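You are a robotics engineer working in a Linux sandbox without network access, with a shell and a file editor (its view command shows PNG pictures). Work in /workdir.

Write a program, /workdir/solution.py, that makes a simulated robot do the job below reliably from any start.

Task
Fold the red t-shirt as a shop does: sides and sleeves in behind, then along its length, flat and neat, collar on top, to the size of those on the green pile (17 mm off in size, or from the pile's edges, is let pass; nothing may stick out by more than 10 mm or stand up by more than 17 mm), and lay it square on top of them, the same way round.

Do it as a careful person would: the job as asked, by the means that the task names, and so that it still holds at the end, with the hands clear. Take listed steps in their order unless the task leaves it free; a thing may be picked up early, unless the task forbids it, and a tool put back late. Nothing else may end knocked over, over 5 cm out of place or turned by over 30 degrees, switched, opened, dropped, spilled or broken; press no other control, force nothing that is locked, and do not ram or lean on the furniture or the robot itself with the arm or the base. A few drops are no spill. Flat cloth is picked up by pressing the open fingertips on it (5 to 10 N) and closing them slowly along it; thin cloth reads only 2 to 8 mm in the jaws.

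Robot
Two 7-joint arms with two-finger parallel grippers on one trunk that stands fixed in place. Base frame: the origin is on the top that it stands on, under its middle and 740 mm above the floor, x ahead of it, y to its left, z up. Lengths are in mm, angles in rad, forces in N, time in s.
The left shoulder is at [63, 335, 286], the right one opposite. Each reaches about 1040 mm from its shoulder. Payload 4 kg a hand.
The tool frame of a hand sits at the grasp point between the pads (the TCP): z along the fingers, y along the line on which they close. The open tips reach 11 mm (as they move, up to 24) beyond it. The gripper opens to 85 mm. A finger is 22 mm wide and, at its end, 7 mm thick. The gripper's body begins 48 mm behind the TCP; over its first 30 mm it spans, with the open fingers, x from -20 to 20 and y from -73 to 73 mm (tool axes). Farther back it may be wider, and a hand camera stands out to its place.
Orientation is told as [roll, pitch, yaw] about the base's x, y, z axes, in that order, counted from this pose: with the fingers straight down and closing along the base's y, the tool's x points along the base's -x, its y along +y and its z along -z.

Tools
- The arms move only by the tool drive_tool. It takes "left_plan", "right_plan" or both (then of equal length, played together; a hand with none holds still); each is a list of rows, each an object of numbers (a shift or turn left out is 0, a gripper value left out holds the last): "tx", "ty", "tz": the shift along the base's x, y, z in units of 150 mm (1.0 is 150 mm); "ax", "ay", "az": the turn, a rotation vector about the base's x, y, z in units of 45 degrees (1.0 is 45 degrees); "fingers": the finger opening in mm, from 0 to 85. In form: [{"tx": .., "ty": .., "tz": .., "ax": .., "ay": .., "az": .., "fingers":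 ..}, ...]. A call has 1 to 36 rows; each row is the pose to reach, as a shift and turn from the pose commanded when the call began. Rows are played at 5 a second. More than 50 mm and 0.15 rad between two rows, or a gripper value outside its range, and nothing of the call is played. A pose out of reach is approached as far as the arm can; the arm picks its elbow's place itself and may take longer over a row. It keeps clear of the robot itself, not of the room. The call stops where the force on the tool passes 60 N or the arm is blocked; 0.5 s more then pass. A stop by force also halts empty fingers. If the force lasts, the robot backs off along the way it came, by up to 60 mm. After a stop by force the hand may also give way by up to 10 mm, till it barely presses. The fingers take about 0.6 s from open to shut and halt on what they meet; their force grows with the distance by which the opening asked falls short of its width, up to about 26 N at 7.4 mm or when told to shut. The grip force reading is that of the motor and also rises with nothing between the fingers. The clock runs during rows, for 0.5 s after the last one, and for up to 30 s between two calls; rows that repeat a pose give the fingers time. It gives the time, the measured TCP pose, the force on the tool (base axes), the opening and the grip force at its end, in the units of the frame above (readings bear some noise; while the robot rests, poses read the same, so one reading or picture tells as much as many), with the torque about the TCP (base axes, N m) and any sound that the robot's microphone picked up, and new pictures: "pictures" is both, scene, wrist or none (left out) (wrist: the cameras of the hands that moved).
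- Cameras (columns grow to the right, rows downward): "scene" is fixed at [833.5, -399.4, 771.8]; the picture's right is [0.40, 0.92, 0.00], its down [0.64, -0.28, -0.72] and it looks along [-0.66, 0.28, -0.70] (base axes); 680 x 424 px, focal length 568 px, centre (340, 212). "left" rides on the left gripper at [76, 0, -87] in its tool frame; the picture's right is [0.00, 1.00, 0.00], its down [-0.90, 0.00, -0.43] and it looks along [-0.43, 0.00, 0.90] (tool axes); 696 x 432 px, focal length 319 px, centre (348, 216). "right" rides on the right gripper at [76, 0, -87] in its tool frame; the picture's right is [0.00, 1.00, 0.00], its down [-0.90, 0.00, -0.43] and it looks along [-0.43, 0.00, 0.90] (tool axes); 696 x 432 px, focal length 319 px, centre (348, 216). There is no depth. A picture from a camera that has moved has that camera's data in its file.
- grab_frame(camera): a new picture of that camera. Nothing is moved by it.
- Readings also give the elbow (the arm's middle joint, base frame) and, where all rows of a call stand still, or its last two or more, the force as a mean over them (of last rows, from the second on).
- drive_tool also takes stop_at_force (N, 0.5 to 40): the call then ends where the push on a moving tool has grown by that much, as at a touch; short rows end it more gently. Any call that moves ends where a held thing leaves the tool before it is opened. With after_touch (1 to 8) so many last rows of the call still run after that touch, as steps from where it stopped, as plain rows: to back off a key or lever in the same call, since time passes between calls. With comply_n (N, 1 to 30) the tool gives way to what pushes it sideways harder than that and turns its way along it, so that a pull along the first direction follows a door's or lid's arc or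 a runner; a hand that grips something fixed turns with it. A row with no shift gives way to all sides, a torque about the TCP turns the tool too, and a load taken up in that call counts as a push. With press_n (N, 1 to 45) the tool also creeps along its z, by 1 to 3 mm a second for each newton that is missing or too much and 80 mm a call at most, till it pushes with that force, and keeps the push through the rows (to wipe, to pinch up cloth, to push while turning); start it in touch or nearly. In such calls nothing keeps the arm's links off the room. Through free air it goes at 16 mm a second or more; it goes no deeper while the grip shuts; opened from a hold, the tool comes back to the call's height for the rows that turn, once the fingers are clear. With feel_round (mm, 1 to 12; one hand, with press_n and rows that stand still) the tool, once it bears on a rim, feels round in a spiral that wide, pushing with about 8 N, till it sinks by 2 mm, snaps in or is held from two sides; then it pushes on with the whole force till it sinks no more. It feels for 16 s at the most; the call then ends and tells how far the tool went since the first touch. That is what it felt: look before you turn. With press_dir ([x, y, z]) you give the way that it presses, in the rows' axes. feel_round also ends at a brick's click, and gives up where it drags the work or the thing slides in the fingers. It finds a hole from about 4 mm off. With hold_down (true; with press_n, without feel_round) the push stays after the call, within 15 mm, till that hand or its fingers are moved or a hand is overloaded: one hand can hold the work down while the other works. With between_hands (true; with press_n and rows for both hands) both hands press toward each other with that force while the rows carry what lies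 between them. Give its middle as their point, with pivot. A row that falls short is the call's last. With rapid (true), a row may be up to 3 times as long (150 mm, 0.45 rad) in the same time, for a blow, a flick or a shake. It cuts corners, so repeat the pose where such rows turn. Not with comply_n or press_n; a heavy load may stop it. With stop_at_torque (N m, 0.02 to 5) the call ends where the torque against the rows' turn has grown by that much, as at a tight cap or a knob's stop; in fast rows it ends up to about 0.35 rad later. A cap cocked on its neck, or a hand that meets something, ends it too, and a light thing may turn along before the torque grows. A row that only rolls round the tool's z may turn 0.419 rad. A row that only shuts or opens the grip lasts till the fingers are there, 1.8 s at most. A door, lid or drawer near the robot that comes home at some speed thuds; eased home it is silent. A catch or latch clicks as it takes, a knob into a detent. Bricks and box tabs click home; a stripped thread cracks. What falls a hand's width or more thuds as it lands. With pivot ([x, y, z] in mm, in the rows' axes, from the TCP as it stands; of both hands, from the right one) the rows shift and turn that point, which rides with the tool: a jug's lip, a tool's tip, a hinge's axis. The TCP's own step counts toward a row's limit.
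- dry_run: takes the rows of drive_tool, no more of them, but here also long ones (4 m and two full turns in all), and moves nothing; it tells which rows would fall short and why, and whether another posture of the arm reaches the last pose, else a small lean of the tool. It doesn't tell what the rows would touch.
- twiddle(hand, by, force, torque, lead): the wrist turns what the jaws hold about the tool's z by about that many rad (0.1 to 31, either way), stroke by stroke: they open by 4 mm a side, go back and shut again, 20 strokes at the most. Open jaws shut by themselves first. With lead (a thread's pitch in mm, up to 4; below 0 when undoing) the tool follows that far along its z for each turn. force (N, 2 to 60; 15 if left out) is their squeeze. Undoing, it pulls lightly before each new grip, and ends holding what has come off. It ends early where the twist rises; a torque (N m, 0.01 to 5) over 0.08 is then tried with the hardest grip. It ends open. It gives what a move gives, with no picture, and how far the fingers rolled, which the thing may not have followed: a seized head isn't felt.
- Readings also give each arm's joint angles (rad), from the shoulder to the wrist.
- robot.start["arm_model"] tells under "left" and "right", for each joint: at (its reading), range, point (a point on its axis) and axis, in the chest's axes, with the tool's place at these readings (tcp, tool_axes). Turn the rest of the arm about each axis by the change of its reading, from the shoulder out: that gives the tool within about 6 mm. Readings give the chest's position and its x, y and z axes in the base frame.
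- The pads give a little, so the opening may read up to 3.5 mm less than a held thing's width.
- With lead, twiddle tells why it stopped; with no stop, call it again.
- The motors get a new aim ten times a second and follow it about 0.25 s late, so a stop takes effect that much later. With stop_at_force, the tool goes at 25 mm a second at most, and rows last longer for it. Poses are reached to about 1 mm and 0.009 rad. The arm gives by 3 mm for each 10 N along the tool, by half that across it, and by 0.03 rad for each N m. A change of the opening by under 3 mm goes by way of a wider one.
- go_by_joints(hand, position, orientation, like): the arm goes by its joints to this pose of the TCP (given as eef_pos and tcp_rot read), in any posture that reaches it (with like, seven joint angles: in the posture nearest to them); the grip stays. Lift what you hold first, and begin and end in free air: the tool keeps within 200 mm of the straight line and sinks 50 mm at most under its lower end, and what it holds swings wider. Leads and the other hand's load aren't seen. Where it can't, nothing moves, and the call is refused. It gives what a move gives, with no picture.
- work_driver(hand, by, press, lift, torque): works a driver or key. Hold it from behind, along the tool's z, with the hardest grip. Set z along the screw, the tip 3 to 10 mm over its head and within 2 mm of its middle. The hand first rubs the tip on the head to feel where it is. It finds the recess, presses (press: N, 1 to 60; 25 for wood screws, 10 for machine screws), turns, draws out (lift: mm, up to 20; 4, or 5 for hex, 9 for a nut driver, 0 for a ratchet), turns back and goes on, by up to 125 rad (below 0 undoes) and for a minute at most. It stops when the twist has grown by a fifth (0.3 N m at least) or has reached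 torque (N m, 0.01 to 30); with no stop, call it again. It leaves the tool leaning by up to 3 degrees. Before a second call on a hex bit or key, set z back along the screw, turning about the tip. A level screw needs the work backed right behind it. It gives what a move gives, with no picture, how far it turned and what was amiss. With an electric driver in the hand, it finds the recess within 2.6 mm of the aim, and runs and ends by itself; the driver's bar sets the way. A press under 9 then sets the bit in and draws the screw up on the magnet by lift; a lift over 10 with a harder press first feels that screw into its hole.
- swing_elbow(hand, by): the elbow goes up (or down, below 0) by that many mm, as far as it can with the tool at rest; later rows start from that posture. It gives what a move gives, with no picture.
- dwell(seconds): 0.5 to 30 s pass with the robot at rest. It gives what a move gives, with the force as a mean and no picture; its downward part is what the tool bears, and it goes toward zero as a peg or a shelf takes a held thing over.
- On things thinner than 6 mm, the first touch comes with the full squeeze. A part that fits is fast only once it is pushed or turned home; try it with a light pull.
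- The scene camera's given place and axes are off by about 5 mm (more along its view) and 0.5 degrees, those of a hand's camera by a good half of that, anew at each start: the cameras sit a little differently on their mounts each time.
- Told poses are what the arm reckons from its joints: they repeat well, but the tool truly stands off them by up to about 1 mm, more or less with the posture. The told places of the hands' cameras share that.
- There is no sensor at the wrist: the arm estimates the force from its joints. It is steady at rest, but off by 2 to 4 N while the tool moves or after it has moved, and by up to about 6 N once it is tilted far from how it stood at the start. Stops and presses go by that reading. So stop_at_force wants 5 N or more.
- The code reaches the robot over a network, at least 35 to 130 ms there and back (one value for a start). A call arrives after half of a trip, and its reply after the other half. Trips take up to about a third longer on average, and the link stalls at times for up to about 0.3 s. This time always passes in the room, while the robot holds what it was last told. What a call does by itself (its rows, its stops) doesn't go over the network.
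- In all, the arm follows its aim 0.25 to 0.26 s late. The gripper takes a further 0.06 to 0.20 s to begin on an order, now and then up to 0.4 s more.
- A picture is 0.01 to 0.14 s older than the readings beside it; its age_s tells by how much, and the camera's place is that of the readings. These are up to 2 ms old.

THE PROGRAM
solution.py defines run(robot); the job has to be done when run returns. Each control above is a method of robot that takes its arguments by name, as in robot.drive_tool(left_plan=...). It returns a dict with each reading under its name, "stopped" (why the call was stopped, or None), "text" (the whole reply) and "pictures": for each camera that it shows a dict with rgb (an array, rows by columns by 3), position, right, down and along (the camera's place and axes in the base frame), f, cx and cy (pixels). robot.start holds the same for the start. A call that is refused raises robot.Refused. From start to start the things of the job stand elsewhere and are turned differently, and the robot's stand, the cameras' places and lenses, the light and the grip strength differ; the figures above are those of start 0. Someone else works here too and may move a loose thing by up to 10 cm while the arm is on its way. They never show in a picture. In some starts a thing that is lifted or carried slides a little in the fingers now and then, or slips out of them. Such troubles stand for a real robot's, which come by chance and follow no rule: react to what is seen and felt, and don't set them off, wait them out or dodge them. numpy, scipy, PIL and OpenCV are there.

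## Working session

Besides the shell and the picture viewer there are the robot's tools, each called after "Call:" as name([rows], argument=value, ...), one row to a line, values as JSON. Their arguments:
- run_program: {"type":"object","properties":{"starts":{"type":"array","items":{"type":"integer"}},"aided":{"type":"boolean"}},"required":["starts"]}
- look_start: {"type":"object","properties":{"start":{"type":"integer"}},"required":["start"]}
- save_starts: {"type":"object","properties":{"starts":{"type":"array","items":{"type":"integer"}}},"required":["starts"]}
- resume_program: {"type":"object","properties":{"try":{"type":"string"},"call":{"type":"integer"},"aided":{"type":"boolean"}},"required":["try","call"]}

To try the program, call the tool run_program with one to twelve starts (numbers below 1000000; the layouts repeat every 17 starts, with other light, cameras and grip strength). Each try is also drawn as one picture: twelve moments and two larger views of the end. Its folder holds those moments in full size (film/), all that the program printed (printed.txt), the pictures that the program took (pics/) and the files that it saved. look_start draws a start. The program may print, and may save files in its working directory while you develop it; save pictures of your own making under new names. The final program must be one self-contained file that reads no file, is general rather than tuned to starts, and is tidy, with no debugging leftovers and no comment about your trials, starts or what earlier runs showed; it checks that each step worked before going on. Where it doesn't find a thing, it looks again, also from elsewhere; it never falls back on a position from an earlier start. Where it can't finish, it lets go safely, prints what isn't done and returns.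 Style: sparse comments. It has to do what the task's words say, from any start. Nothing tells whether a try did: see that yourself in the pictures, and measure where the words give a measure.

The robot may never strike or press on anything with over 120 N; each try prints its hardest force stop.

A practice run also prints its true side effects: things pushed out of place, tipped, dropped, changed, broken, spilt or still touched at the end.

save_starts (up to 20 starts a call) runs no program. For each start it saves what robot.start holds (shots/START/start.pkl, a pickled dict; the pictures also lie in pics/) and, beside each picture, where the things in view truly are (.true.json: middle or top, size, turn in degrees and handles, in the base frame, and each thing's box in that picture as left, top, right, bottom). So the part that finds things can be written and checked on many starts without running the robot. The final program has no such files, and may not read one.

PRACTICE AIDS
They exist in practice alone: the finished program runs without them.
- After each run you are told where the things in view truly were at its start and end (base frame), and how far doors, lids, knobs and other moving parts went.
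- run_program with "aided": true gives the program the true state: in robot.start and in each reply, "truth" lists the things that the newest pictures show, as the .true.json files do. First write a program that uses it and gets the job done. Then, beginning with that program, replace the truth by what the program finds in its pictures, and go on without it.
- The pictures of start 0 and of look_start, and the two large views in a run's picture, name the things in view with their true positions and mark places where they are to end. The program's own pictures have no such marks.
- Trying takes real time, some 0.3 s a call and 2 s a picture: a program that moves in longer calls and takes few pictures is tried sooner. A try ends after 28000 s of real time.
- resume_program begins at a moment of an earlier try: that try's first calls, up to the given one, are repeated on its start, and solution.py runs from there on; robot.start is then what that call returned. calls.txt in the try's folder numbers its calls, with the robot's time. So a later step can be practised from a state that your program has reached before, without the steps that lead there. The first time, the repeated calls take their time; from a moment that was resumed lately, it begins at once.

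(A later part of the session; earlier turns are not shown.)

```bash
cd /workdir/dev; cat parts; cat build.sh; wc -l $(cat parts); ls /workdir/runs | tail -20
```

```text
p1_motion.py p2_see.py p3_hands.py p4_spread.py p5_fold.py p6_job.py
#!/bin/bash
# usage: build.sh "variants dict" parts...
v="$1"; shift
cd /workdir/dev; cat "$@" > /workdir/solution.py
cat >> /workdir/solution.py <<EOT


_run = run
def run(robot):
    import sys
    sys.path.insert(0, "/workdir/dev")
    from wrap import wrapped
    wrapped(_run, robot, $v)
EOT
  350 p1_motion.py
  243 p2_see.py
  123 p3_hands.py
   96 p4_spread.py
  132 p5_fold.py
   67 p6_job.py
 1011 total
021_start9
022_start0
022_start1
022_start10
022_start11
022_start2
022_start3
022_start4
022_start5
022_start6
022_start7
022_start8
022_start9
023_start6
024_start6
025_start6
026_start6
027_start6
028_start6
029_start6
```

```bash
cd /workdir/dev; cat p1_motion.py
```

```text
"""Spreads a crumpled t-shirt, folds it as a shop does and lays it on the pile."""
import itertools

import cv2
import numpy as np
from scipy import ndimage, optimize
from scipy.spatial.transform import Rotation

HANDS = ("left", "right")
DOWN = np.diag([-1.0, 1.0, -1.0])
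TIP = 24.0                          # shut fingertips beyond the TCP
ROOM_LEFT, ROOM_BACK = 430.0, -190.0  # the arms stay inside these planes
STEP, TURN = 47.0, 8.0              # mm and degrees in one row
JOINT_STEP = 0.165                  # rad in one row
CLEAR = 130.0                       # fingertip height for free travel


class Trouble(Exception):
    """A step did not work; the job goes on from a fresh look."""


# ---------------------------------------------------------------- geometry

def unit(deg):
    return np.array([np.cos(np.radians(deg)), np.sin(np.radians(deg))])


def heading(v):
    return np.degrees(np.arctan2(v[1], v[0]))


def nearest(deg, to, period=360.0):
    return to + (deg - to + period / 2) % period - period / 2


def norm(v):
    return np.linalg.norm(v, axis=-1)


def spin(vector):
    """Rotation matrices for rotation vectors."""
    vector = np.array(vector, float)
    return Rotation.from_rotvec(vector.reshape(-1, 3)).as_matrix().reshape(vector.shape + (3,))


def pose(xy, z, yaw, lean=(0.0, 0.0), width=0.0):
    """Fingertip point, yaw, lean (degrees, the way the fingers point) and opening."""
    return np.array([xy[0], xy[1], z, yaw, lean[0], lean[1], width], float)


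def tilt(lean):
    return spin(np.radians(lean) @ [[0, -1, 0], [1, 0, 0]])


def tool(p):
    """The TCP and the tool's axes at poses."""
    axes = tilt(p[..., 4:6]) @ spin(np.radians(p[..., 3:4]) * (0, 0, 1)) @ DOWN
    return p[..., :3] - TIP * axes[..., 2], axes


def changed(p, xy=None, z=None, yaw=None, lean=None, width=None):
    p = p.copy()
    for where, value in ((slice(0, 2), xy), (2, z), (3, yaw), (slice(4, 6), lean), (6, width)):
        if value is not None:
            p[where] = value
    return p


def rows_through(start, marks):
    """Rows for the hands from `start` through marks, each {hand: pose} with an optional "rows" or "step"."""
    rows = {h: [] for h in start}
    last = dict(start)
    for mark in marks:
        goal = {h: mark.get(h, last[h]) for h in start}
        n = mark.get("rows", 1)
        for h in start:
            shift = norm(tool(goal[h])[0] - tool(last[h])[0])
            n = max(n, shift / mark.get("step", STEP), norm(goal[h][3:6] - last[h][3:6]) / TURN)
        n = int(np.ceil(n - 1e-6))
        for h in start:
            rows[h] += [last[h] + (goal[h] - last[h]) * (i + 1) / n for i in range(n)]
        last = goal
    return rows


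# ---------------------------------------------------------------- arms

class Arm:
    """Kinematics and a ball model of one arm."""
    LINKS = ((0, 1, (0.25, 0.5, 0.75), 52), (0, 1, (1.0,), 70), (1, 2, (0.25, 0.5, 0.75), 52), (1, 2, (1.0,), 58),
             (2, 3, (0.18, 0.36, 0.54, 0.7), 47))
    ON_TOOL = np.array([[68, 0, -90, 27], [52, 0, -160, 44], [-42, 0, -95, 24], [0, 30, -45, 28], [0, -30, -45, 28], [0, 0, 0, 22]], float)

    def __init__(self, start, hand):
        model = start["arm_model"][hand]
        chest = np.array(start["chest position"])
        self.at, self.limit = np.array(model["at"]), np.array(model["range"])
        self.points = np.array(model["point"]) + chest
        self.axes = np.array(model["axis"]) / norm(np.array(model["axis"]))[:, None]
        self.tcp, self.tool_axes = np.array(model["tcp"]) + chest, np.array(model["tool_axes"]).T
        tcp, self.upright, points, axes = self.forward(np.zeros(7))
        self.sign = np.sign(axes[:, 1] + axes[:, 2])
        self.shoulder = np.r_[points[0, :2], points[1, 2]]
        self.upper, self.fore, self.hand = np.diff([points[1, 2], points[3, 2], points[5, 2], tcp[2]])

    def forward(self, q):
        """The TCP, the tool's axes and the joints' points and axes, for one posture or many."""
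        spins = spin((q - self.at)[..., None] * self.axes)
        turn, shift, points, axes = np.broadcast_to(np.eye(3), q.shape[:-1] + (3, 3)), 0, [], []
        for j, (point, axis) in enumerate(zip(self.points, self.axes)):
            points.append(turn @ point + shift)
            axes.append(turn @ axis)
            turn = turn @ spins[..., j, :, :]
            shift = points[-1] - turn @ point
        return turn @ self.tcp + shift, turn @ self.tool_axes, np.stack(points, -2), np.stack(axes, -2)

    def solve(self, q, poses, good):
        """The least joint motion from postures q to the poses, as the arm itself moves, and which of them get there."""
        goal, goal_axes = tool(poses)
        for _ in range(14):
            tcp, frame, points, axes = self.forward(q)
            d = goal_axes @ frame.swapaxes(1, 2)
            miss = np.c_[(goal - tcp) / 300, (d - d.swapaxes(1, 2))[:, (2, 0, 1), (1, 2, 0)] / 2]
            off = good & (np.abs(miss).max(1) > 3e-3)
            if not off.any():
                break
            jac = np.concatenate([np.cross(axes, tcp[:, None] - points) / 300, axes], 2)
            move = (jac @ np.linalg.solve(jac.swapaxes(1, 2) @ jac + 1e-3 * np.eye(6), miss[..., None]))[..., 0]
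            q = q + off[:, None] * move / np.maximum(1, np.abs(move).max(1, keepdims=True) / 0.3)
        return q, good & ~off

    def follow(self, q, paths, parts):
        """The postures that the arm passes along paths, with each leg cut in so many parts, and which paths it can do."""
        legs = [a + (b - a) * (k + 1) / parts for a, b in zip(paths.swapaxes(0, 1), paths.swapaxes(0, 1)[1:]) for k in range(parts)]
        qs, good = [], np.ones(len(q), bool)
        for poses in [paths[:, 0]] + legs:
            q, good = self.solve(q, poses, good)
            qs.append(q)
        return np.stack(qs, 1), good

    def posture(self, p, swivel):
        """Joint angles at pose p with the elbow `swivel` degrees off its highest place."""
        tcp, frame = tool(p)
        reach = tcp - self.hand * frame[:, 2] - self.shoulder
        far = norm(reach)
        along = (far ** 2 + self.upper ** 2 - self.fore ** 2) / (2 * far)
        if abs(along) >= self.upper:
            return None
        reach /= far
        up = np.array([0, 0, 1]) - reach[2] * reach
        up = spin(reach * np.radians(swivel)) @ up / norm(up)
        elbow = along * reach + np.sqrt(self.upper ** 2 - along ** 2) * up
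        u, v = elbow / self.upper, (far * reach - elbow) / self.fore
        hinge = np.cross(u, v) / norm(np.cross(u, v))

        def joints(m):
            a, b, c = np.arctan2(m[1, 2], m[0, 2]), np.arccos(np.clip(m[2, 2], -1, 1)), np.arctan2(m[2, 1], -m[2, 0])
            return np.array([a, b, c]), np.array([a - np.pi * np.sign(a), -b, c - np.pi * np.sign(c)])

        first = min(joints(np.c_[np.cross(hinge, u), hinge, u]), key=lambda j: abs(j[0]) + abs(j[2]))
        last = min(joints(np.c_[np.cross(hinge, v), hinge, v].T @ frame @ self.upright.T), key=lambda j: abs(j[0]))
        return self.sign * np.r_[first, np.arccos(u @ v), last]

    def balls(self, q):
        tcp, frame, points, _ = self.forward(q)
        knots = (points[..., 1, :], points[..., 3, :], points[..., 5, :], tcp)
        centres = [knots[a] + t * (knots[b] - knots[a]) for a, b, ts, _ in self.LINKS for t in ts] + [tcp + frame @ ball[:3] for ball in self.ON_TOOL]
        radii = [r for _, _, ts, r in self.LINKS for _ in ts] + list(self.ON_TOOL[:, 3])
        return np.stack([np.concatenate([c, np.full_like(c[..., :1], r)], -1) for c, r in zip(centres, radii)], -2)

    def column(self):
        return np.array([[*self.shoulder[:2], z, r] for z, r in ((20, 48), (80, 48), (140, 48), (200, 52), (280, 66))])

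    def slack(self, q):
        """Room left in the joints, in mm-like units."""
        return 300 * (np.minimum(q - self.limit[:, 0], self.limit[:, 1] - q).min() - 0.05)


def gap(a, b):
    """Least distance between two sets of balls, row by row."""
    return (norm(a[..., :, None, :3] - b[..., None, :, :3]) - a[..., :, None, 3] - b[..., None, :, 3]).min()


class Rig:
    """Both arms: plans postures that keep clear of the room and of each other, and plays rows."""

    def __init__(self, robot):
        self.robot, self.reply = robot, robot.start
        self.arm = {h: Arm(robot.start, h) for h in HANDS}
        mast = [[0, 0, 40, 55], [-60, 0, 70, 45]] + [[0, 0, z, 22] for z in range(100, 1000, 40)]
        self.trunk = np.vstack([mast] + [a.column() for a in self.arm.values()])
        self.pose = {h: self.measured(h) for h in HANDS}

    def joints(self, hand):
        return np.array(self.reply[hand + "_joint angles"], float)

    def width(self, hand):
        return self.reply[hand + "_width"]

    def measured(self, hand, like=None):
        frame = Rotation.from_euler("xyz", self.reply[hand + "_tcp_rot"]).as_matrix() @ DOWN
        lean = np.degrees(np.arccos(np.clip(-frame[2, 2], -1, 1))) * unit(heading(frame[:, 2]))
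        yaw = heading((tilt(lean).T @ frame @ DOWN)[:, 0])
        tip = np.array(self.reply[hand + "_eef_pos"]) + TIP * frame[:, 2]
        if like is None:
            return pose(tip, tip[2], yaw, lean, min(85, self.width(hand)))
        return pose(tip, tip[2], nearest(yaw, like[3]), lean, like[6])

    def reachable(self, hand, p, along=None, stretch=700):
        """p with the nearest lean (changed only along that heading, if given) that suits the arm's elbow and wrist."""
        arm, steps = self.arm[hand], np.arange(-90, 91, 2.0)
        extra = np.stack(np.meshgrid(steps, steps), -1).reshape(-1, 2) if along is None else steps[:, None] * unit(along)
        lean = p[4:6] + extra
        size = np.radians(norm(lean))
        way = np.c_[np.radians(lean) * np.sinc(size / np.pi)[:, None], -np.cos(size)]
        wrist = p[:3] - (arm.hand + TIP) * way - arm.shoulder
        far = norm(wrist)[:, None]
        up = (0, 0, 1) - wrist * wrist[:, 2:] / far ** 2
        part = np.clip((far ** 2 + arm.upper ** 2 - arm.fore ** 2) / (2 * far), -arm.upper, arm.upper)
        fore = wrist * (1 - part / far) - np.sqrt(arm.upper ** 2 - part ** 2) * up / norm(up)[:, None]
        good = ((far[:, 0] > 276) & (far[:, 0] < stretch) & (size < np.radians(56)) & ((fore * way).sum(1) > -0.25 * arm.fore)
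                & (wrist[:, :2] @ unit(heading(p[:2] - arm.shoulder[:2])) > 120))
        return changed(p, lean=lean[np.argmin(norm(extra) + 1e3 * ~good)])

    def room(self, hand, qs):
        """Balls along a run of postures, and the least clearance to joint ends, walls and trunk."""
        balls = self.arm[hand].balls(qs)
        return balls, min(self.arm[hand].slack(qs) + 10, gap(balls[:, 2:], self.trunk[None]),
                          (ROOM_LEFT - balls[:, 1:, 1] - balls[:, 1:, 3]).min(), (balls[..., 0] - balls[..., 3] - ROOM_BACK).min())

    def runs(self, hand, paths, fixed):
        """The best few ways to do one of the paths: clearance, cost, index of the path, first posture and balls."""
        arm, now = self.arm[hand], self.joints(hand)
        starts = [(i, swivel, now if fixed else arm.posture(path[0], swivel)) for i, path in enumerate(paths)
                  for swivel in ((0,) if fixed else (0, -10, 10, -20, 20, -36, 36, -55, 55))]
        starts, found = [s for s in starts if s[2] is not None], []
        if starts:
            q, along = np.array([s[2] for s in starts]), np.array([paths[s[0]] for s in starts])
            (coarse, good), (fine, sure) = arm.follow(q, along, 3), arm.follow(q, along, 6)
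            for k in np.flatnonzero(good & sure):
                (i, swivel, _), qs = starts[k], fine[k, ::2]
                balls, clear = self.room(hand, qs)
                wander, twist = max(np.abs(coarse[k, -1] - qs[-1]).max() - 0.15, 0), np.maximum(np.abs(qs[:, (0, 2)]) - 1.5, 0).max()
                found.append((clear - 60 * wander, 0.12 * abs(swivel) + 1.5 * np.abs(qs[0] - now).max() + 2 * i + 25 * twist, i, qs[0], balls))
        return sorted(found, key=lambda f: f[1] - min(f[0], 40))[:8]

    def choose(self, options, fixed=()):
        """For each hand one of its paths (all equally long) and a first posture, with the most clearance.

        Hands in `fixed` keep their present posture. Returns the clearance and {hand: (index of the path, posture)}.
        """
        best = (-1e9, -1e9, None)
        for combo in itertools.product(*(self.runs(h, paths, h in fixed) for h, paths in options.items())):
            clear = min(f[0] for f in combo)
            if len(combo) == 2:
                clear = min(clear, gap(combo[0][4], combo[1][4]) + 10)
            score = min(clear, 12) * 5 + min(clear, 40) - sum(f[1] for f in combo)
            if score > best[0]:
                best = (score, clear, {h: f[2:4] for h, f in zip(options, combo)})
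        return best[1:]

    def play(self, rows, pictures=None, exact=True):
        """Plays rows; raises Trouble where the robot stops or falls short."""
        count = len(next(iter(rows.values())))
        for first in range(0, count, 36):
            call = {}
            for hand in rows:
                tcp0, frame0 = tool(self.pose[hand])
                plan = []
                for i, p in enumerate(rows[hand][first:first + 36]):
                    tcp, frame = tool(p)
                    shift = (tcp - tcp0) / 150
                    turn = Rotation.from_matrix(frame @ frame0.T).as_rotvec() / (np.pi / 4)
                    plan.append(dict(zip(("tx", "ty", "tz", "ax", "ay", "az", "fingers"), map(float, np.r_[shift, turn, np.clip(p[6], 0, 85)]))))
                call[hand + "_plan"] = plan
                self.pose[hand] = p.copy()
            if pictures and first + 36 >= count:
                call["pictures"] = pictures
            self.reply = self.robot.drive_tool(**call)
            self.settle(rows)
        return self.reply

    def settle(self, hands):
        short = False
        for hand in hands:
            now = self.measured(hand, self.pose[hand])
            off = norm(now[:3] - self.pose[hand][:3]) > 14 or norm(now[3:6] - self.pose[hand][3:6]) > 5
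            if off or self.reply["stopped"]:
                self.pose[hand], short = now, True
        if short:
            raise Trouble("a move fell short: %s" % self.reply["stopped"])

    def move(self, *marks, pictures=None):
        hands = [h for h in HANDS if any(h in m for m in marks)]
        return self.play(self.paced(rows_through({h: self.pose[h] for h in hands}, marks)), pictures)

    def paced(self, rows):
        """Splits the rows in which a joint would run so fast that the arm swings its elbow to help it."""
        paths = {h: np.array([self.pose[h]] + rows[h]) for h in rows}
        steps = np.max([np.abs(np.diff(self.arm[h].follow(self.joints(h)[None], p[None], 1)[0][0], axis=0)).max(1) for h, p in paths.items()], 0)
        parts = np.clip(np.ceil(steps / JOINT_STEP), 1, 3).astype(int)
        return {h: [a + (b - a) * (k + 1) / n for a, b, n in zip(p, p[1:], parts) for k in range(n)] for h, p in paths.items()}

    def swing_clearance(self, hand, q0, q1, other):
        balls, clear = self.room(hand, np.linspace(q0, q1, 11)[1:])
        low = (balls[:, -1, 2] - 90).min()
        return min(clear, low, gap(balls, other[None]))

    def travel(self, goals):
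        """Takes empty hands by their joints to {hand: (pose, posture)}, in an order and by ways that are clear."""
        low = {h: self.reachable(h, changed(self.pose[h], z=CLEAR)) for h in goals if self.pose[h][2] < CLEAR - 15}
        if low:
            self.move(low)
        now = {h: self.joints(h) for h in HANDS}
        plans = []
        for order in itertools.permutations(goals):
            for via in itertools.chain(*(itertools.combinations(order, n) for n in range(len(order) + 1))):
                legs = [(h, *self.rest(h)) for h in via] + [(h, *goals[h]) for h in order]
                q, clear = dict(now), 25.0
                for hand, _, to in legs:
                    other = other_hand(hand)
                    clear = min(clear, self.swing_clearance(hand, q[hand], to, self.arm[other].balls(q[other])))
                    q[hand] = to
                plans.append((min(clear, 5) * 10 + clear - 25 * len(via), legs))
                if clear > 5 and not via:
                    break
        for hand, p, q in max(plans, key=lambda plan: plan[0])[1]:
            self.swing(hand, p, q)

    def swing(self, hand, p, q):
        if np.abs(q - self.joints(hand)).max() > 0.03:
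            tcp, frame = tool(p)
            try:
                self.reply = self.robot.go_by_joints(hand=hand, position=tcp.tolist(), like=q.tolist(),
                                                     orientation=Rotation.from_matrix(frame @ DOWN).as_euler("xyz").tolist())
            except self.robot.Refused as why:
                raise Trouble("no way for the %s arm: %s" % (hand, why))
            self.pose[hand] = changed(p, width=self.pose[hand][6])
            self.settle([hand])
        else:
            self.pose[hand][3] = nearest(self.pose[hand][3], p[3])

    def rest(self, hand):
        """A pose and posture out of the other arm's way."""
        p = pose((520, 190), 300, 150) if hand == "left" else pose((440, -500), 280, 180)
        return p, self.arm[hand].posture(p, 0)


def other_hand(hand):
    return HANDS[hand == "left"]
```

```bash
cd /workdir/dev; cat p2_see.py
```

```text
# ---------------------------------------------------------------- pictures

ORIGIN = np.array([-60, -700])      # base x, y of a map's first row and column; 1 mm a cell
SHAPE = (700, 1160)
# One open finger as the hand's camera sees it, in focal lengths from the picture's middle
FINGER = np.array([(0.30, 0.11), (0.50, 0.11), (0.52, 0.28), (0.56, 0.37), (0.86, 0.38), (1.5, 0.55), (1.5, 0.8),
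                   (0.0, 0.8), (0.0, 0.59), (0.36, 0.59), (0.39, 0.50), (0.29, 0.25)])


def project(picture, points):
    v = np.asarray(points, float) - picture["position"]
    depth = np.maximum(v @ np.asarray(picture["along"]), 1e-3)
    return (picture["cx"] + picture["f"] * (v @ np.asarray(picture["right"])) / depth,
            picture["cy"] + picture["f"] * (v @ np.asarray(picture["down"])) / depth, depth)


def hidden_by(picture, balls, width):
    """The pixels that the robot itself covers."""
    hidden = np.zeros(picture["rgb"].shape[:2], np.uint8)
    for u, v, depth, r in zip(*project(picture, balls[:, :3]), balls[:, 3]):
        if depth > r and abs(u) + abs(v) < 4000:
            cv2.circle(hidden, (int(u), int(v)), int(1.1 * picture["f"] * r / depth), 1, -1)
    finger = np.maximum(FINGER - (0.0044 * (85 - width), 0.0008 * (85 - width)), 0)
    for side in (-1, 1):
        cv2.fillPoly(hidden, [(finger * (side, 1) * picture["f"] + (picture["cx"], picture["cy"])).astype(np.int32)], 1)
    return hidden


def cells(mask):
    return np.argwhere(mask) + ORIGIN


def value_at(grid, points):
    index = np.clip(np.round(points - ORIGIN).astype(int), 0, np.array(SHAPE) - 1)
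    return grid[index[..., 0], index[..., 1]]


def filled(polygon):
    return cv2.fillPoly(np.zeros(SHAPE, np.uint8), [np.round(polygon - ORIGIN)[:, ::-1].astype(np.int32)], 1).astype(bool)


def largest(mask):
    count, labels, stats, _ = cv2.connectedComponentsWithStats(mask.astype(np.uint8))
    return labels == 1 + np.argmax(stats[1:, 4]) if count > 1 else mask.astype(bool)


def grown(mask, radius):
    return cv2.distanceTransform((~mask).astype(np.uint8), cv2.DIST_L2, 5) <= radius


def opened(mask, radius):
    return grown(~grown(~mask, radius), radius)


def with_print(mask):
    """A folded shirt's mask with the deep notch filled that a print over its fold leaves in it."""
    if not mask.any():
        return mask
    gaps = filled(cv2.convexHull(cells(mask).astype(np.float32))[:, 0]) & ~mask
    return ndimage.binary_fill_holes(mask | gaps & grown(largest(opened(gaps, 13)), 45))


def resampled(loop, step):
    """Evenly spaced points along a closed line that runs anticlockwise, and their outward normals."""
    loop = np.vstack([loop, loop[:1]]).astype(float)
    run = np.r_[0, np.cumsum(norm(np.diff(loop, axis=0)))]
    at = np.linspace(0, run[-1], max(8, int(run[-1] / step)), endpoint=False)
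    points = np.c_[np.interp(at, run, loop[:, 0]), np.interp(at, run, loop[:, 1])]
    way = np.roll(points, -1, 0) - np.roll(points, 1, 0)
    return points, way[:, ::-1] * (1, -1) / np.maximum(norm(way), 1e-6)[:, None]


def border(mask, step=4):
    loops = cv2.findContours(mask.astype(np.uint8), cv2.RETR_EXTERNAL, cv2.CHAIN_APPROX_NONE)[0]
    loop = max(loops, key=len)[:, 0, ::-1] + ORIGIN
    return resampled(ndimage.gaussian_filter1d(loop.astype(float), 2, axis=0, mode="wrap"), step)


class Map:
    """A picture laid out on the level plane at height z."""

    def __init__(self, picture, z, hidden):
        self.picture, self.z, self.hidden = picture, z, hidden
        x, y = np.meshgrid(*(o + np.arange(n) for o, n in zip(ORIGIN, SHAPE)), indexing="ij")
        u, v, _ = project(picture, np.stack([x, y, np.full(SHAPE, z)], -1))
        u, v = (np.clip(w - 0.5, -9, 2000).astype(np.float32) for w in (u, v))
        rgb = cv2.GaussianBlur(np.asarray(picture["rgb"], np.float32), (0, 0), 0.7)
        self.rgb = cv2.remap(rgb, u, v, cv2.INTER_LINEAR)
        self.seen = cv2.remap(1 - hidden, u, v, cv2.INTER_NEAREST).astype(bool)

    def red(self):
        r, g, b = self.rgb.transpose(2, 0, 1)
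        return (r > 1.5 * g + 4) & (r > 1.45 * b + 4) & (g - b < 0.25 * (r - b))

    def green(self):
        r, g, b = self.rgb.transpose(2, 0, 1)
        return (g > 1.3 * r + 3) & (g > 1.08 * b + 2)

    def white(self):
        return self.rgb.min(2) > 0.6 * self.rgb.max(2) + 10

    def shirt(self):
        return ndimage.binary_fill_holes(largest(opened(self.red(), 2)))

    def pile(self):
        return with_print(largest(opened(self.green(), 3)))


# ---------------------------------------------------------------- outlines

class Frame:
    """A place on the table and a turn in degrees; u runs across a shirt, v from its collar on."""

    def __init__(self, origin, turn):
        self.origin, self.turn = np.asarray(origin, float), turn
        self.axes = np.array([unit(turn), unit(turn + 90)])

    def out(self, local):
        return self.origin + np.asarray(local, float) @ self.axes

    def into(self, points):
        return (np.asarray(points, float) - self.origin) @ self.axes.T

    def at(self, u, v, turn=0.0):
        return Frame(self.out((u, v)), self.turn + turn)


class Outline:
    """A symmetric shape that can be laid on the border of a mask, as far as that shows it."""

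    def __init__(self, half):
        half = np.array(half, float)
        self.points, self.normals = resampled(np.vstack([half, half[-2:0:-1] * (-1, 1)]), 6)
        self.area = cv2.contourArea(self.points.astype(np.float32))

    def matched(self, frame, points, normals):
        """For each of its points the nearest border point that faces the same way, and its distance."""
        apart = norm(frame.out(self.points)[:, None] - points[None]) + 1e3 * (self.normals @ frame.axes @ normals.T < 0.6)
        return apart.argmin(1), apart.min(1)

    def refined(self, frame, points, normals, weight):
        for reach in (25, 20, 15, 12, 10, 8, 8):
            index, off = self.matched(frame, points, normals)
            w = np.sqrt(weight / (1 + (off / reach) ** 4))
            arm, n = self.points @ frame.axes, self.normals @ frame.axes
            rows = np.c_[n, (arm[:, 0] * n[:, 1] - arm[:, 1] * n[:, 0]) / 200] * w[:, None]
            miss = ((points[index] - frame.out(self.points)) * n).sum(1) * w
            step = np.linalg.solve(rows.T @ rows + 0.2 * np.eye(3), rows.T @ miss)
            frame = Frame(frame.origin + step[:2], frame.turn + np.degrees(step[2] / 200))
        return frame

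    def guesses(self, points, normals, centre, weight):
        middle, found = weight @ self.points / weight.sum(), []
        for turn in range(0, 360, 5):
            axes = Frame((0, 0), turn).axes
            i, j = np.nonzero(self.normals @ axes @ normals.T > 0.93)
            votes = np.histogram2d(*(points[j] - (self.points[i] - middle) @ axes - centre).T, 100, [(-400, 400)] * 2, weights=weight[i])[0]
            votes = ndimage.gaussian_filter(votes, 0.9)
            best = np.array(np.unravel_index(votes.argmax(), votes.shape))
            found.append((votes.max(), Frame(centre + 8 * best - 396 - middle @ axes, turn)))
        peaks = [g for k, g in enumerate(found) if g[0] >= max(found[k - 1][0], found[(k + 1) % 72][0])]
        return [frame for _, frame in sorted(peaks, key=lambda g: -g[0])[:6]]

    def fit(self, mask, seen, weight=1.0, near=None):
        """The frame that fits best, and each point's distance from the border (nan where it is out of sight)."""
        weight = weight * np.ones(len(self.points))
        points, normals = border(mask)
        clear = value_at(seen, points + 5 * normals)
        points, normals, body = points[clear], normals[clear], cells(mask)[::97]
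        if len(points) < 10:
            raise Trouble("too little of an outline is in sight")
        fits = []
        for frame in [near] if near else self.guesses(points, normals, body.mean(0), weight):
            frame = self.refined(frame, points, normals, weight)
            off = self.matched(frame, points, normals)[1]
            outside = 1 - value_at(grown(filled(frame.out(self.points)), 15), body).mean()
            fits.append((weight @ np.exp(-(off / 10) ** 2) / weight.sum() - 1.5 * outside, frame, off))
        _, frame, off = max(fits, key=lambda f: f[0])
        return frame, np.where(value_at(seen, frame.out(self.points + 5 * self.normals)), off, np.nan)


LENGTH, BODY = 436.0, 157.0             # the flat shirt's length and half its width
PACKET_WIDTH, PACKET_LENGTH, PILE_TOP = 189.0, 229.0, 42.0
SHIRT = Outline([(0, 15), (24, 13), (51, 0), (60, 8), (136, 42), (243, 108), (199, 190), (BODY + 2, 176), (BODY, LENGTH), (0, LENGTH)])
PACKET = Outline([(0, 17), (24, 14), (49, 4), (58, 13), (89, 26), (88, 208), (82, 220), (40, 223), (0, 223)])
U, V = np.abs(SHIRT.points[:, 0]), SHIRT.points[:, 1]
NECK, TOP, HEM, SLEEVES = (U < 66) & (V < 40), (U < 150) & (V < 60), V > LENGTH - 105, (U > 150) & (V < 200)


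def share(off, part, within):
    """The share of a part of the outline that lies that near the border."""
    off = off[part & ~np.isnan(off)]
    return (off < within).sum() / max(len(off), 0.7 * part.sum())


def tip_of(mask, score):
    """The point of the mask that scores highest, and the way it points."""
    points = cells(mask)
    tip = points[np.argmax(score(points))]
    way = tip - points[norm(points - tip) < 45].mean(0)
    return tip.astype(float), way / max(norm(way), 1e-6)


class Shirt:
    """What one look shows of the red shirt."""

    def __init__(self, view):
        self.view, self.mask = view, view.shirt()
        self.area = self.mask.sum() / SHIRT.area
        self.face_up = (self.mask & view.white()).sum() > 400
        self.border = border(self.mask, 2)[0] if self.mask.any() else np.zeros((1, 2))

    def fit(self, weight, near=None):
        return SHIRT.fit(self.mask, self.view.seen, weight, near)

    def on_border(self, point):
        return self.border[norm(self.border - point).argmin()]

    def across(self, frame, axis, at, within=6):
        """Where the line u = at (axis 0) or v = at (axis 1) enters and leaves the shirt."""
        local = frame.into(self.border)
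        line = local[np.abs(local[:, axis] - at) < within, 1 - axis]
        if len(line) < 2:
            raise Trouble("the shirt does not lie as it should")
        return line.min(), line.max()

    def corner(self, near, way):
        return tip_of(self.mask, lambda p: p @ way - 1e3 * (norm(p - near) > 40))[0]


def drift(mask, view, spot, reach=22, size=50):
    """How far the cloth round a spot lies in a near view from where the mask has it; None if it is not there."""
    grid = np.stack(np.meshgrid(*[np.arange(-size - reach, size + reach + 1)] * 2, indexing="ij"), -1) + spot
    inner = grid[reach:-reach, reach:-reach]
    now, seen = (value_at(m, inner).astype(np.float32) for m in (view.red() | view.white() & grown(mask, 3), view.seen))
    if seen.mean() < 0.15:
        return np.zeros(2)
    wrong = cv2.matchTemplate(value_at(mask, grid).astype(np.float32), now, cv2.TM_SQDIFF, mask=seen) / seen.sum()
    shifts = reach - np.stack(np.indices(wrong.shape), -1)
    best = np.unravel_index((wrong + 0.0015 * norm(shifts)).argmin(), wrong.shape)
    return shifts[best].astype(float) if wrong[best] < 0.13 and np.abs(shifts[best]).max() < reach else None
```

```bash
cd /workdir/dev; cat p3_hands.py p4_spread.py
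```

```text
# ---------------------------------------------------------------- handling cloth

class Hands(Rig):
    """Looks, pinches, carries and lets go."""

    pile = None

    def ground(self, spot):
        """The height of what lies under a spot."""
        on_pile = self.pile and (np.abs(self.pile.into(spot) - (0, PACKET_LENGTH / 2)) < (PACKET_WIDTH / 2 + 25, PACKET_LENGTH / 2 + 25)).all()
        return PILE_TOP if on_pile else 0.0

    def best_of(self, choices, enough=3):
        """The first of the choices that leaves the arms enough room, else the one that leaves the most."""
        tried = []
        for options in choices:
            tried.append((self.plan(options)[0], options))
            if tried[-1][0] >= enough:
                break
        print("choices", np.array([t[0] for t in tried]))
        return max(tried, key=lambda t: t[0])[1]

    def approach(self, options, fixed=(), view_of=None):
        """Chooses among the paths and takes the free hands to their beginning; an idle hand stays or gets out of the way."""
        clear, paths, goals = self.plan(options, fixed, view_of)
        print("approach clear %.0f" % clear, {h: g[1] for h, g in goals.items()})
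        if clear < self.var.get("least", -12):
            raise Trouble("out of reach")
        self.travel(goals)
        return paths

    def plan(self, options, fixed=(), view_of=None):
        n = len(next(iter(options.values()))[0])
        idle = [h for h in HANDS if h not in options]
        trial = dict(options, **{h: [[self.pose[h]] * n] for h in idle})
        clear, chosen = self.choose(trial, list(fixed) + idle)
        if idle and idle[0] not in fixed:
            balls = self.arm[idle[0]].balls(self.joints(idle[0]))
            if clear < 25 or view_of is not None and (norm(balls[:, :2] - view_of) - balls[:, 3] < 330 - 0.3 * balls[:, 2]).any():
                trial[idle.pop()] = [[self.rest(other_hand(*options))[0]] * n]
                clear, chosen = self.choose(trial, fixed)
        if chosen is None:
            return -1e9, None, {}
        paths = {h: trial[h][chosen[h][0]] for h in trial}
        return clear, {h: paths[h] for h in options}, {h: (paths[h][0], chosen[h][1]) for h in paths if h not in fixed and h not in idle}

    def seen_by(self, hand, z):
        picture = self.reply["pictures"][hand]
        balls = [self.arm[h].balls(self.joints(h))[:4 if h == hand else None] for h in HANDS]
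        return Map(picture, z, hidden_by(picture, np.vstack(balls + [self.trunk]), self.pose[hand][6]))

    def look(self, hand, xy, z, yaws=(180,), plane=4.0, fixed=()):
        """A view straight down from the hand's camera at this place and height."""
        paths = [[self.reachable(hand, pose(xy + 34 * unit(yaw), z - 130, yaw, -20 * unit(yaw), 85))] for yaw in yaws]
        self.approach({hand: paths}, fixed, np.add(xy, (35, 0)))
        self.move({hand: changed(self.pose[hand], width=85), "rows": 1 if self.width(hand) > 80 else 5}, pictures="wrist")
        return self.seen_by(hand, plane)

    def grip(self, hand, spot, z, yaw, width, lean=(0, 0), shift=(0, 0)):
        """The poses over a spot, open on it and shut; the hand goes by `shift` as it closes."""
        down = self.reachable(hand, pose(spot, z, yaw, lean, width), yaw, 720)
        return [self.reachable(hand, changed(down, z=CLEAR), yaw, 720), down, changed(down, xy=spot + shift, z=z + 2, width=0)]

    def hover(self, paths, mask):
        """Comes down over the pinches and tells how far off the cloth lies there."""
        over = {h: changed(p[1], z=p[1][2] + 55) for h, p in paths.items()}
        self.move(over, over, pictures="wrist")
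        offs = {h: drift(mask, self.seen_by(h, p[1][2] + 4), p[1][:2]) for h, p in paths.items()}
        print("drift", offs)
        if any(off is None for off in offs.values()):
            raise Trouble("the shirt is no longer where it was seen")
        return offs

    def take(self, paths, mask, together=False, least=0.8):
        """Presses the open fingertips on the cloth and closes them slowly along it."""
        offs = self.hover(paths, mask)
        if together:
            offs = dict.fromkeys(offs, np.mean(list(offs.values()), 0))
        for h, path in paths.items():
            path[1:3] = [changed(p, xy=p[:2] + offs[h]) for p in path[1:3]]

        def closing(part, lift=0):
            poses = {h: p[1] + part * (p[2] - p[1]) for h, p in paths.items()}
            return {h: changed(p, z=p[2] - 1 + lift) for h, p in poses.items()}

        self.move(closing(0, 11), closing(0), closing(0), *(closing(part) for part in (0.18, 0.36, 0.54, 0.72, 1)), closing(1, 1))
        self.check_hold(paths, least)
        return offs

    def check_hold(self, hands, least=0.8):
        for hand in hands:
            if self.width(hand) < least:
                raise Trouble("too little cloth in the %s hand" % hand)

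    def carry(self, paths, first, last=None, step=STEP, rest=0, pictures=None):
        marks = [{h: changed(p, width=0) for h, p in zip(paths, poses)} for poses in list(zip(*paths.values()))[first:last]]
        self.move(*({**mark, "step": step} for mark in marks), *marks[-1:] * rest, pictures=pictures)
        self.check_hold(paths)

    def release(self, hands, width=36):
        at = {h: self.pose[h] for h in hands}
        back = {h: changed(p, xy=p[:2] - 40 * tool(p)[1][:2, 2], z=p[2] + 45, width=width) for h, p in at.items()}
        self.move({**{h: changed(p, z=p[2] + 1, width=width) for h, p in at.items()}, "rows": 2},
                  {**{h: changed(p, z=p[2] + 2, width=width) for h, p in at.items()}, "rows": 2}, back,
                  {h: self.reachable(h, changed(p, z=max(CLEAR, p[2]), width=85)) for h, p in back.items()})

    def let_go(self):
        """Lowers whatever the hands still hold and opens them."""
        shut = [h for h in HANDS if self.pose[h][6] < 20 or self.pose[h][2] < CLEAR - 15]
        held = {h: self.reachable(h, changed(self.pose[h], z=75)) for h in shut if 0.8 < self.width(h) < 25 and self.pose[h][2] > 90}
        for step in (lambda: held and self.move(held), lambda: shut and self.release(shut)):
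            try:
                step()
            except Trouble as trouble:
                print(trouble)


def yaws_for(closing):
    """The hand's yaws at which the fingers close along this heading."""
    first = nearest(closing + 90, 180, 180)
    return first, first - 180, first + 180


# ---------------------------------------------------------------- spreading

SIDE = {"left": -1, "right": 1}
FLAT = Frame((362, -458), 12)           # where the shirt is spread face up, to be folded
TURNED = Frame((242, -22), 195)         # where it is spread face down, the other way round, on the way there
TURNING_PLACE = np.array([345.0, -170.0])


class Spreader(Hands):
    def survey(self):
        """Finds the red shirt, and looks at it from where all of it is in sight."""
        places, found = [(275, -200), (365, -330), (365, 40), (275, -200)], []
        for xy in places:
            shirt = Shirt(self.look("right", xy, 640))
            if shirt.area > 0.06:
                found.append((value_at(shirt.view.seen, shirt.border + 6 * border(shirt.mask, 2)[1]).mean(), shirt))
                if found[-1][0] > 0.9:
                    break
        if not found:
            raise Trouble("the red shirt is not in sight")
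        return max(found, key=lambda f: f[0])[1]

    def laying(self, grips, span, hang, goal):
        """Paths that lift the cloth at two grips (place, closing heading), turn it until the left hand stands along
        the goal's u, and draw it out on the table against the goal's v until the hands' middle is at the goal."""
        line = grips["left"][0] - grips["right"][0]
        middle, angle = grips["right"][0] + line / 2, nearest(heading(line), 90)
        stations = [(middle + t * (TURNING_PLACE - middle), z * (hang + 50), angle + s * (goal.turn - angle), 0)
                    for t, z, s in ((0.1, 0.15, 0), (0.6, 0.6, 0.1), (1, 1, 0.3), (1, 1, 0.55), (1, 1, 0.8), (1, 1, 1))]
        stations += [(goal.out((0, back)), z, goal.turn, lean) for back, z, lean in
                     ((hang + 55, hang + 55, 10), (hang - 40, hang - 35, 25), (0.6 * hang, 0.58 * hang, 25), (0.3 * hang, 0.27 * hang, 25), (30, 22, 25), (0, 12, 25))]
        return {hand: [self.grip(hand, spot, self.ground(spot), yaw, 40) +
                       [self.reachable(hand, pose(c - SIDE[hand] * span / 2 * unit(a), z, yaw + a - angle, lean * goal.axes[1])) for c, z, a, lean in stations]
                       for yaw in yaws_for(closing)] for hand, (spot, closing) in grips.items()}

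    def lay(self, shirt, spots, closing, flip, span, hang, goal):
        """Lifts the shirt at the two spots and lays it out; the left hand takes spots[flip] if it can."""
        choices = [self.laying({h: (spots[-f * SIDE[h]], closing) for h in HANDS}, span, hang, goal) for f in (flip, -flip)]
        paths = self.approach(self.best_of(choices))
        self.take(paths, shirt.mask)
        self.carry(paths, 3, 10, rest=5)
        self.carry(paths, 10)
        self.release(HANDS)

    def by_shoulders(self, shirt, frame):
        spots = {s: shirt.on_border(frame.out((s * 125, 37))) + 8 * frame.axes[1] for s in (-1, 1)}
        span = np.clip(norm(spots[1] - spots[-1]), 238, 256)
        self.lay(shirt, spots, frame.turn + 90, 1 if shirt.face_up else -1, span, LENGTH - 58, FLAT.at(0, 52))

    def by_hem(self, shirt, frame):
        spots = {s: shirt.corner(frame.out((s * BODY, LENGTH)), (s, 1) @ frame.axes) - (10 * s, 16) @ frame.axes for s in (-1, 1)}
        goal = TURNED.at(0, LENGTH - 21, -180)
        self.lay(shirt, spots, frame.turn, 1 if shirt.face_up else -1, norm(spots[1] - spots[-1]) + 5, LENGTH - 32, goal)

    def by_far_ends(self, shirt, attempt):
        """Hangs the heap from a tip and draws it out in a line, then spreads it between that tip and the line's far end."""
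        mask = opened(shirt.mask, 5)
        middle = cells(mask).mean(0)
        tip, way = tip_of(mask, lambda p: norm(p - middle) + 0.6 * min(attempt, 1) * (p - middle) @ unit(140 * attempt) - 1e3 * ~in_reach(p))
        spot, paths = tip - 18 * way, []
        z = self.ground(spot)

        def spread(hand, yaw, span):
            return [self.reachable(hand, pose((x, -195 - SIDE[hand] * span / 2), h, yaw, (0, lean * SIDE[hand])))
                    for x, h, lean in ((400, 300, 20), (475, 370, 20), (465, 290, 20), (345, 170, 10), (225, 45, 0))]

        for yaw in yaws_for(heading(way) + 90):
            end = nearest(90, yaw + nearest(-90 - heading(way), 0), 180)
            for end in (end, end - 180, end + 180):
                line = (pose(spot + 0.15 * ((380, -150) - spot), z + 140, yaw), pose((340, -45), 490, end, (0, 20)),
                        pose((345, -70), 400, end, (0, 20)), pose((400, -490), 35, end, (0, 15)))
                paths.append(self.grip("right", spot, z, yaw, 44) + [self.reachable("right", p) for p in line] + spread("right", end, 440))
        paths = self.approach({"right": paths})
        self.take(paths, shirt.mask)
        self.carry(paths, 3, 7)
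        held = self.pose["right"]
        mask = self.look("left", (424, -90), 410, yaws=(180, 90), fixed=["right"]).shirt()
        if mask.sum() < 2000:
            raise Trouble("the line of cloth is not in sight")
        tip, way = tip_of(mask, lambda p: norm(p - held[:2]))
        spot = tip - 18 * way
        span = norm(np.r_[spot, 0] - held[:3]) + 5
        left = [self.grip("left", spot, self.ground(spot), yaw, 44) + [self.reachable("left", pose(spot, 60 + self.ground(spot), yaw), yaw)] +
                spread("left", nearest(90, yaw, 180), span) for yaw in yaws_for(heading(way) + 90)]
        paths = self.approach({"left": left, "right": [[held] * 3 + [changed(held, z=70)] + spread("right", held[3], span)]}, ["right"])
        self.take({"left": paths["left"]}, mask)
        self.carry(paths, 3)
        self.release(HANDS)


def in_reach(points):
    """Where a hand can come down clear of the robot's bases, the table's edge and the things beside it."""
    bases = np.array([(0, 0), (63, 335), (63, -335)])
    return (points[..., 0] < 492) & (points[..., 0] > 60) & (np.abs(points[..., 1] + 55) < 430) & (norm(points[..., None, :] - bases).min(-1) > 135)
```

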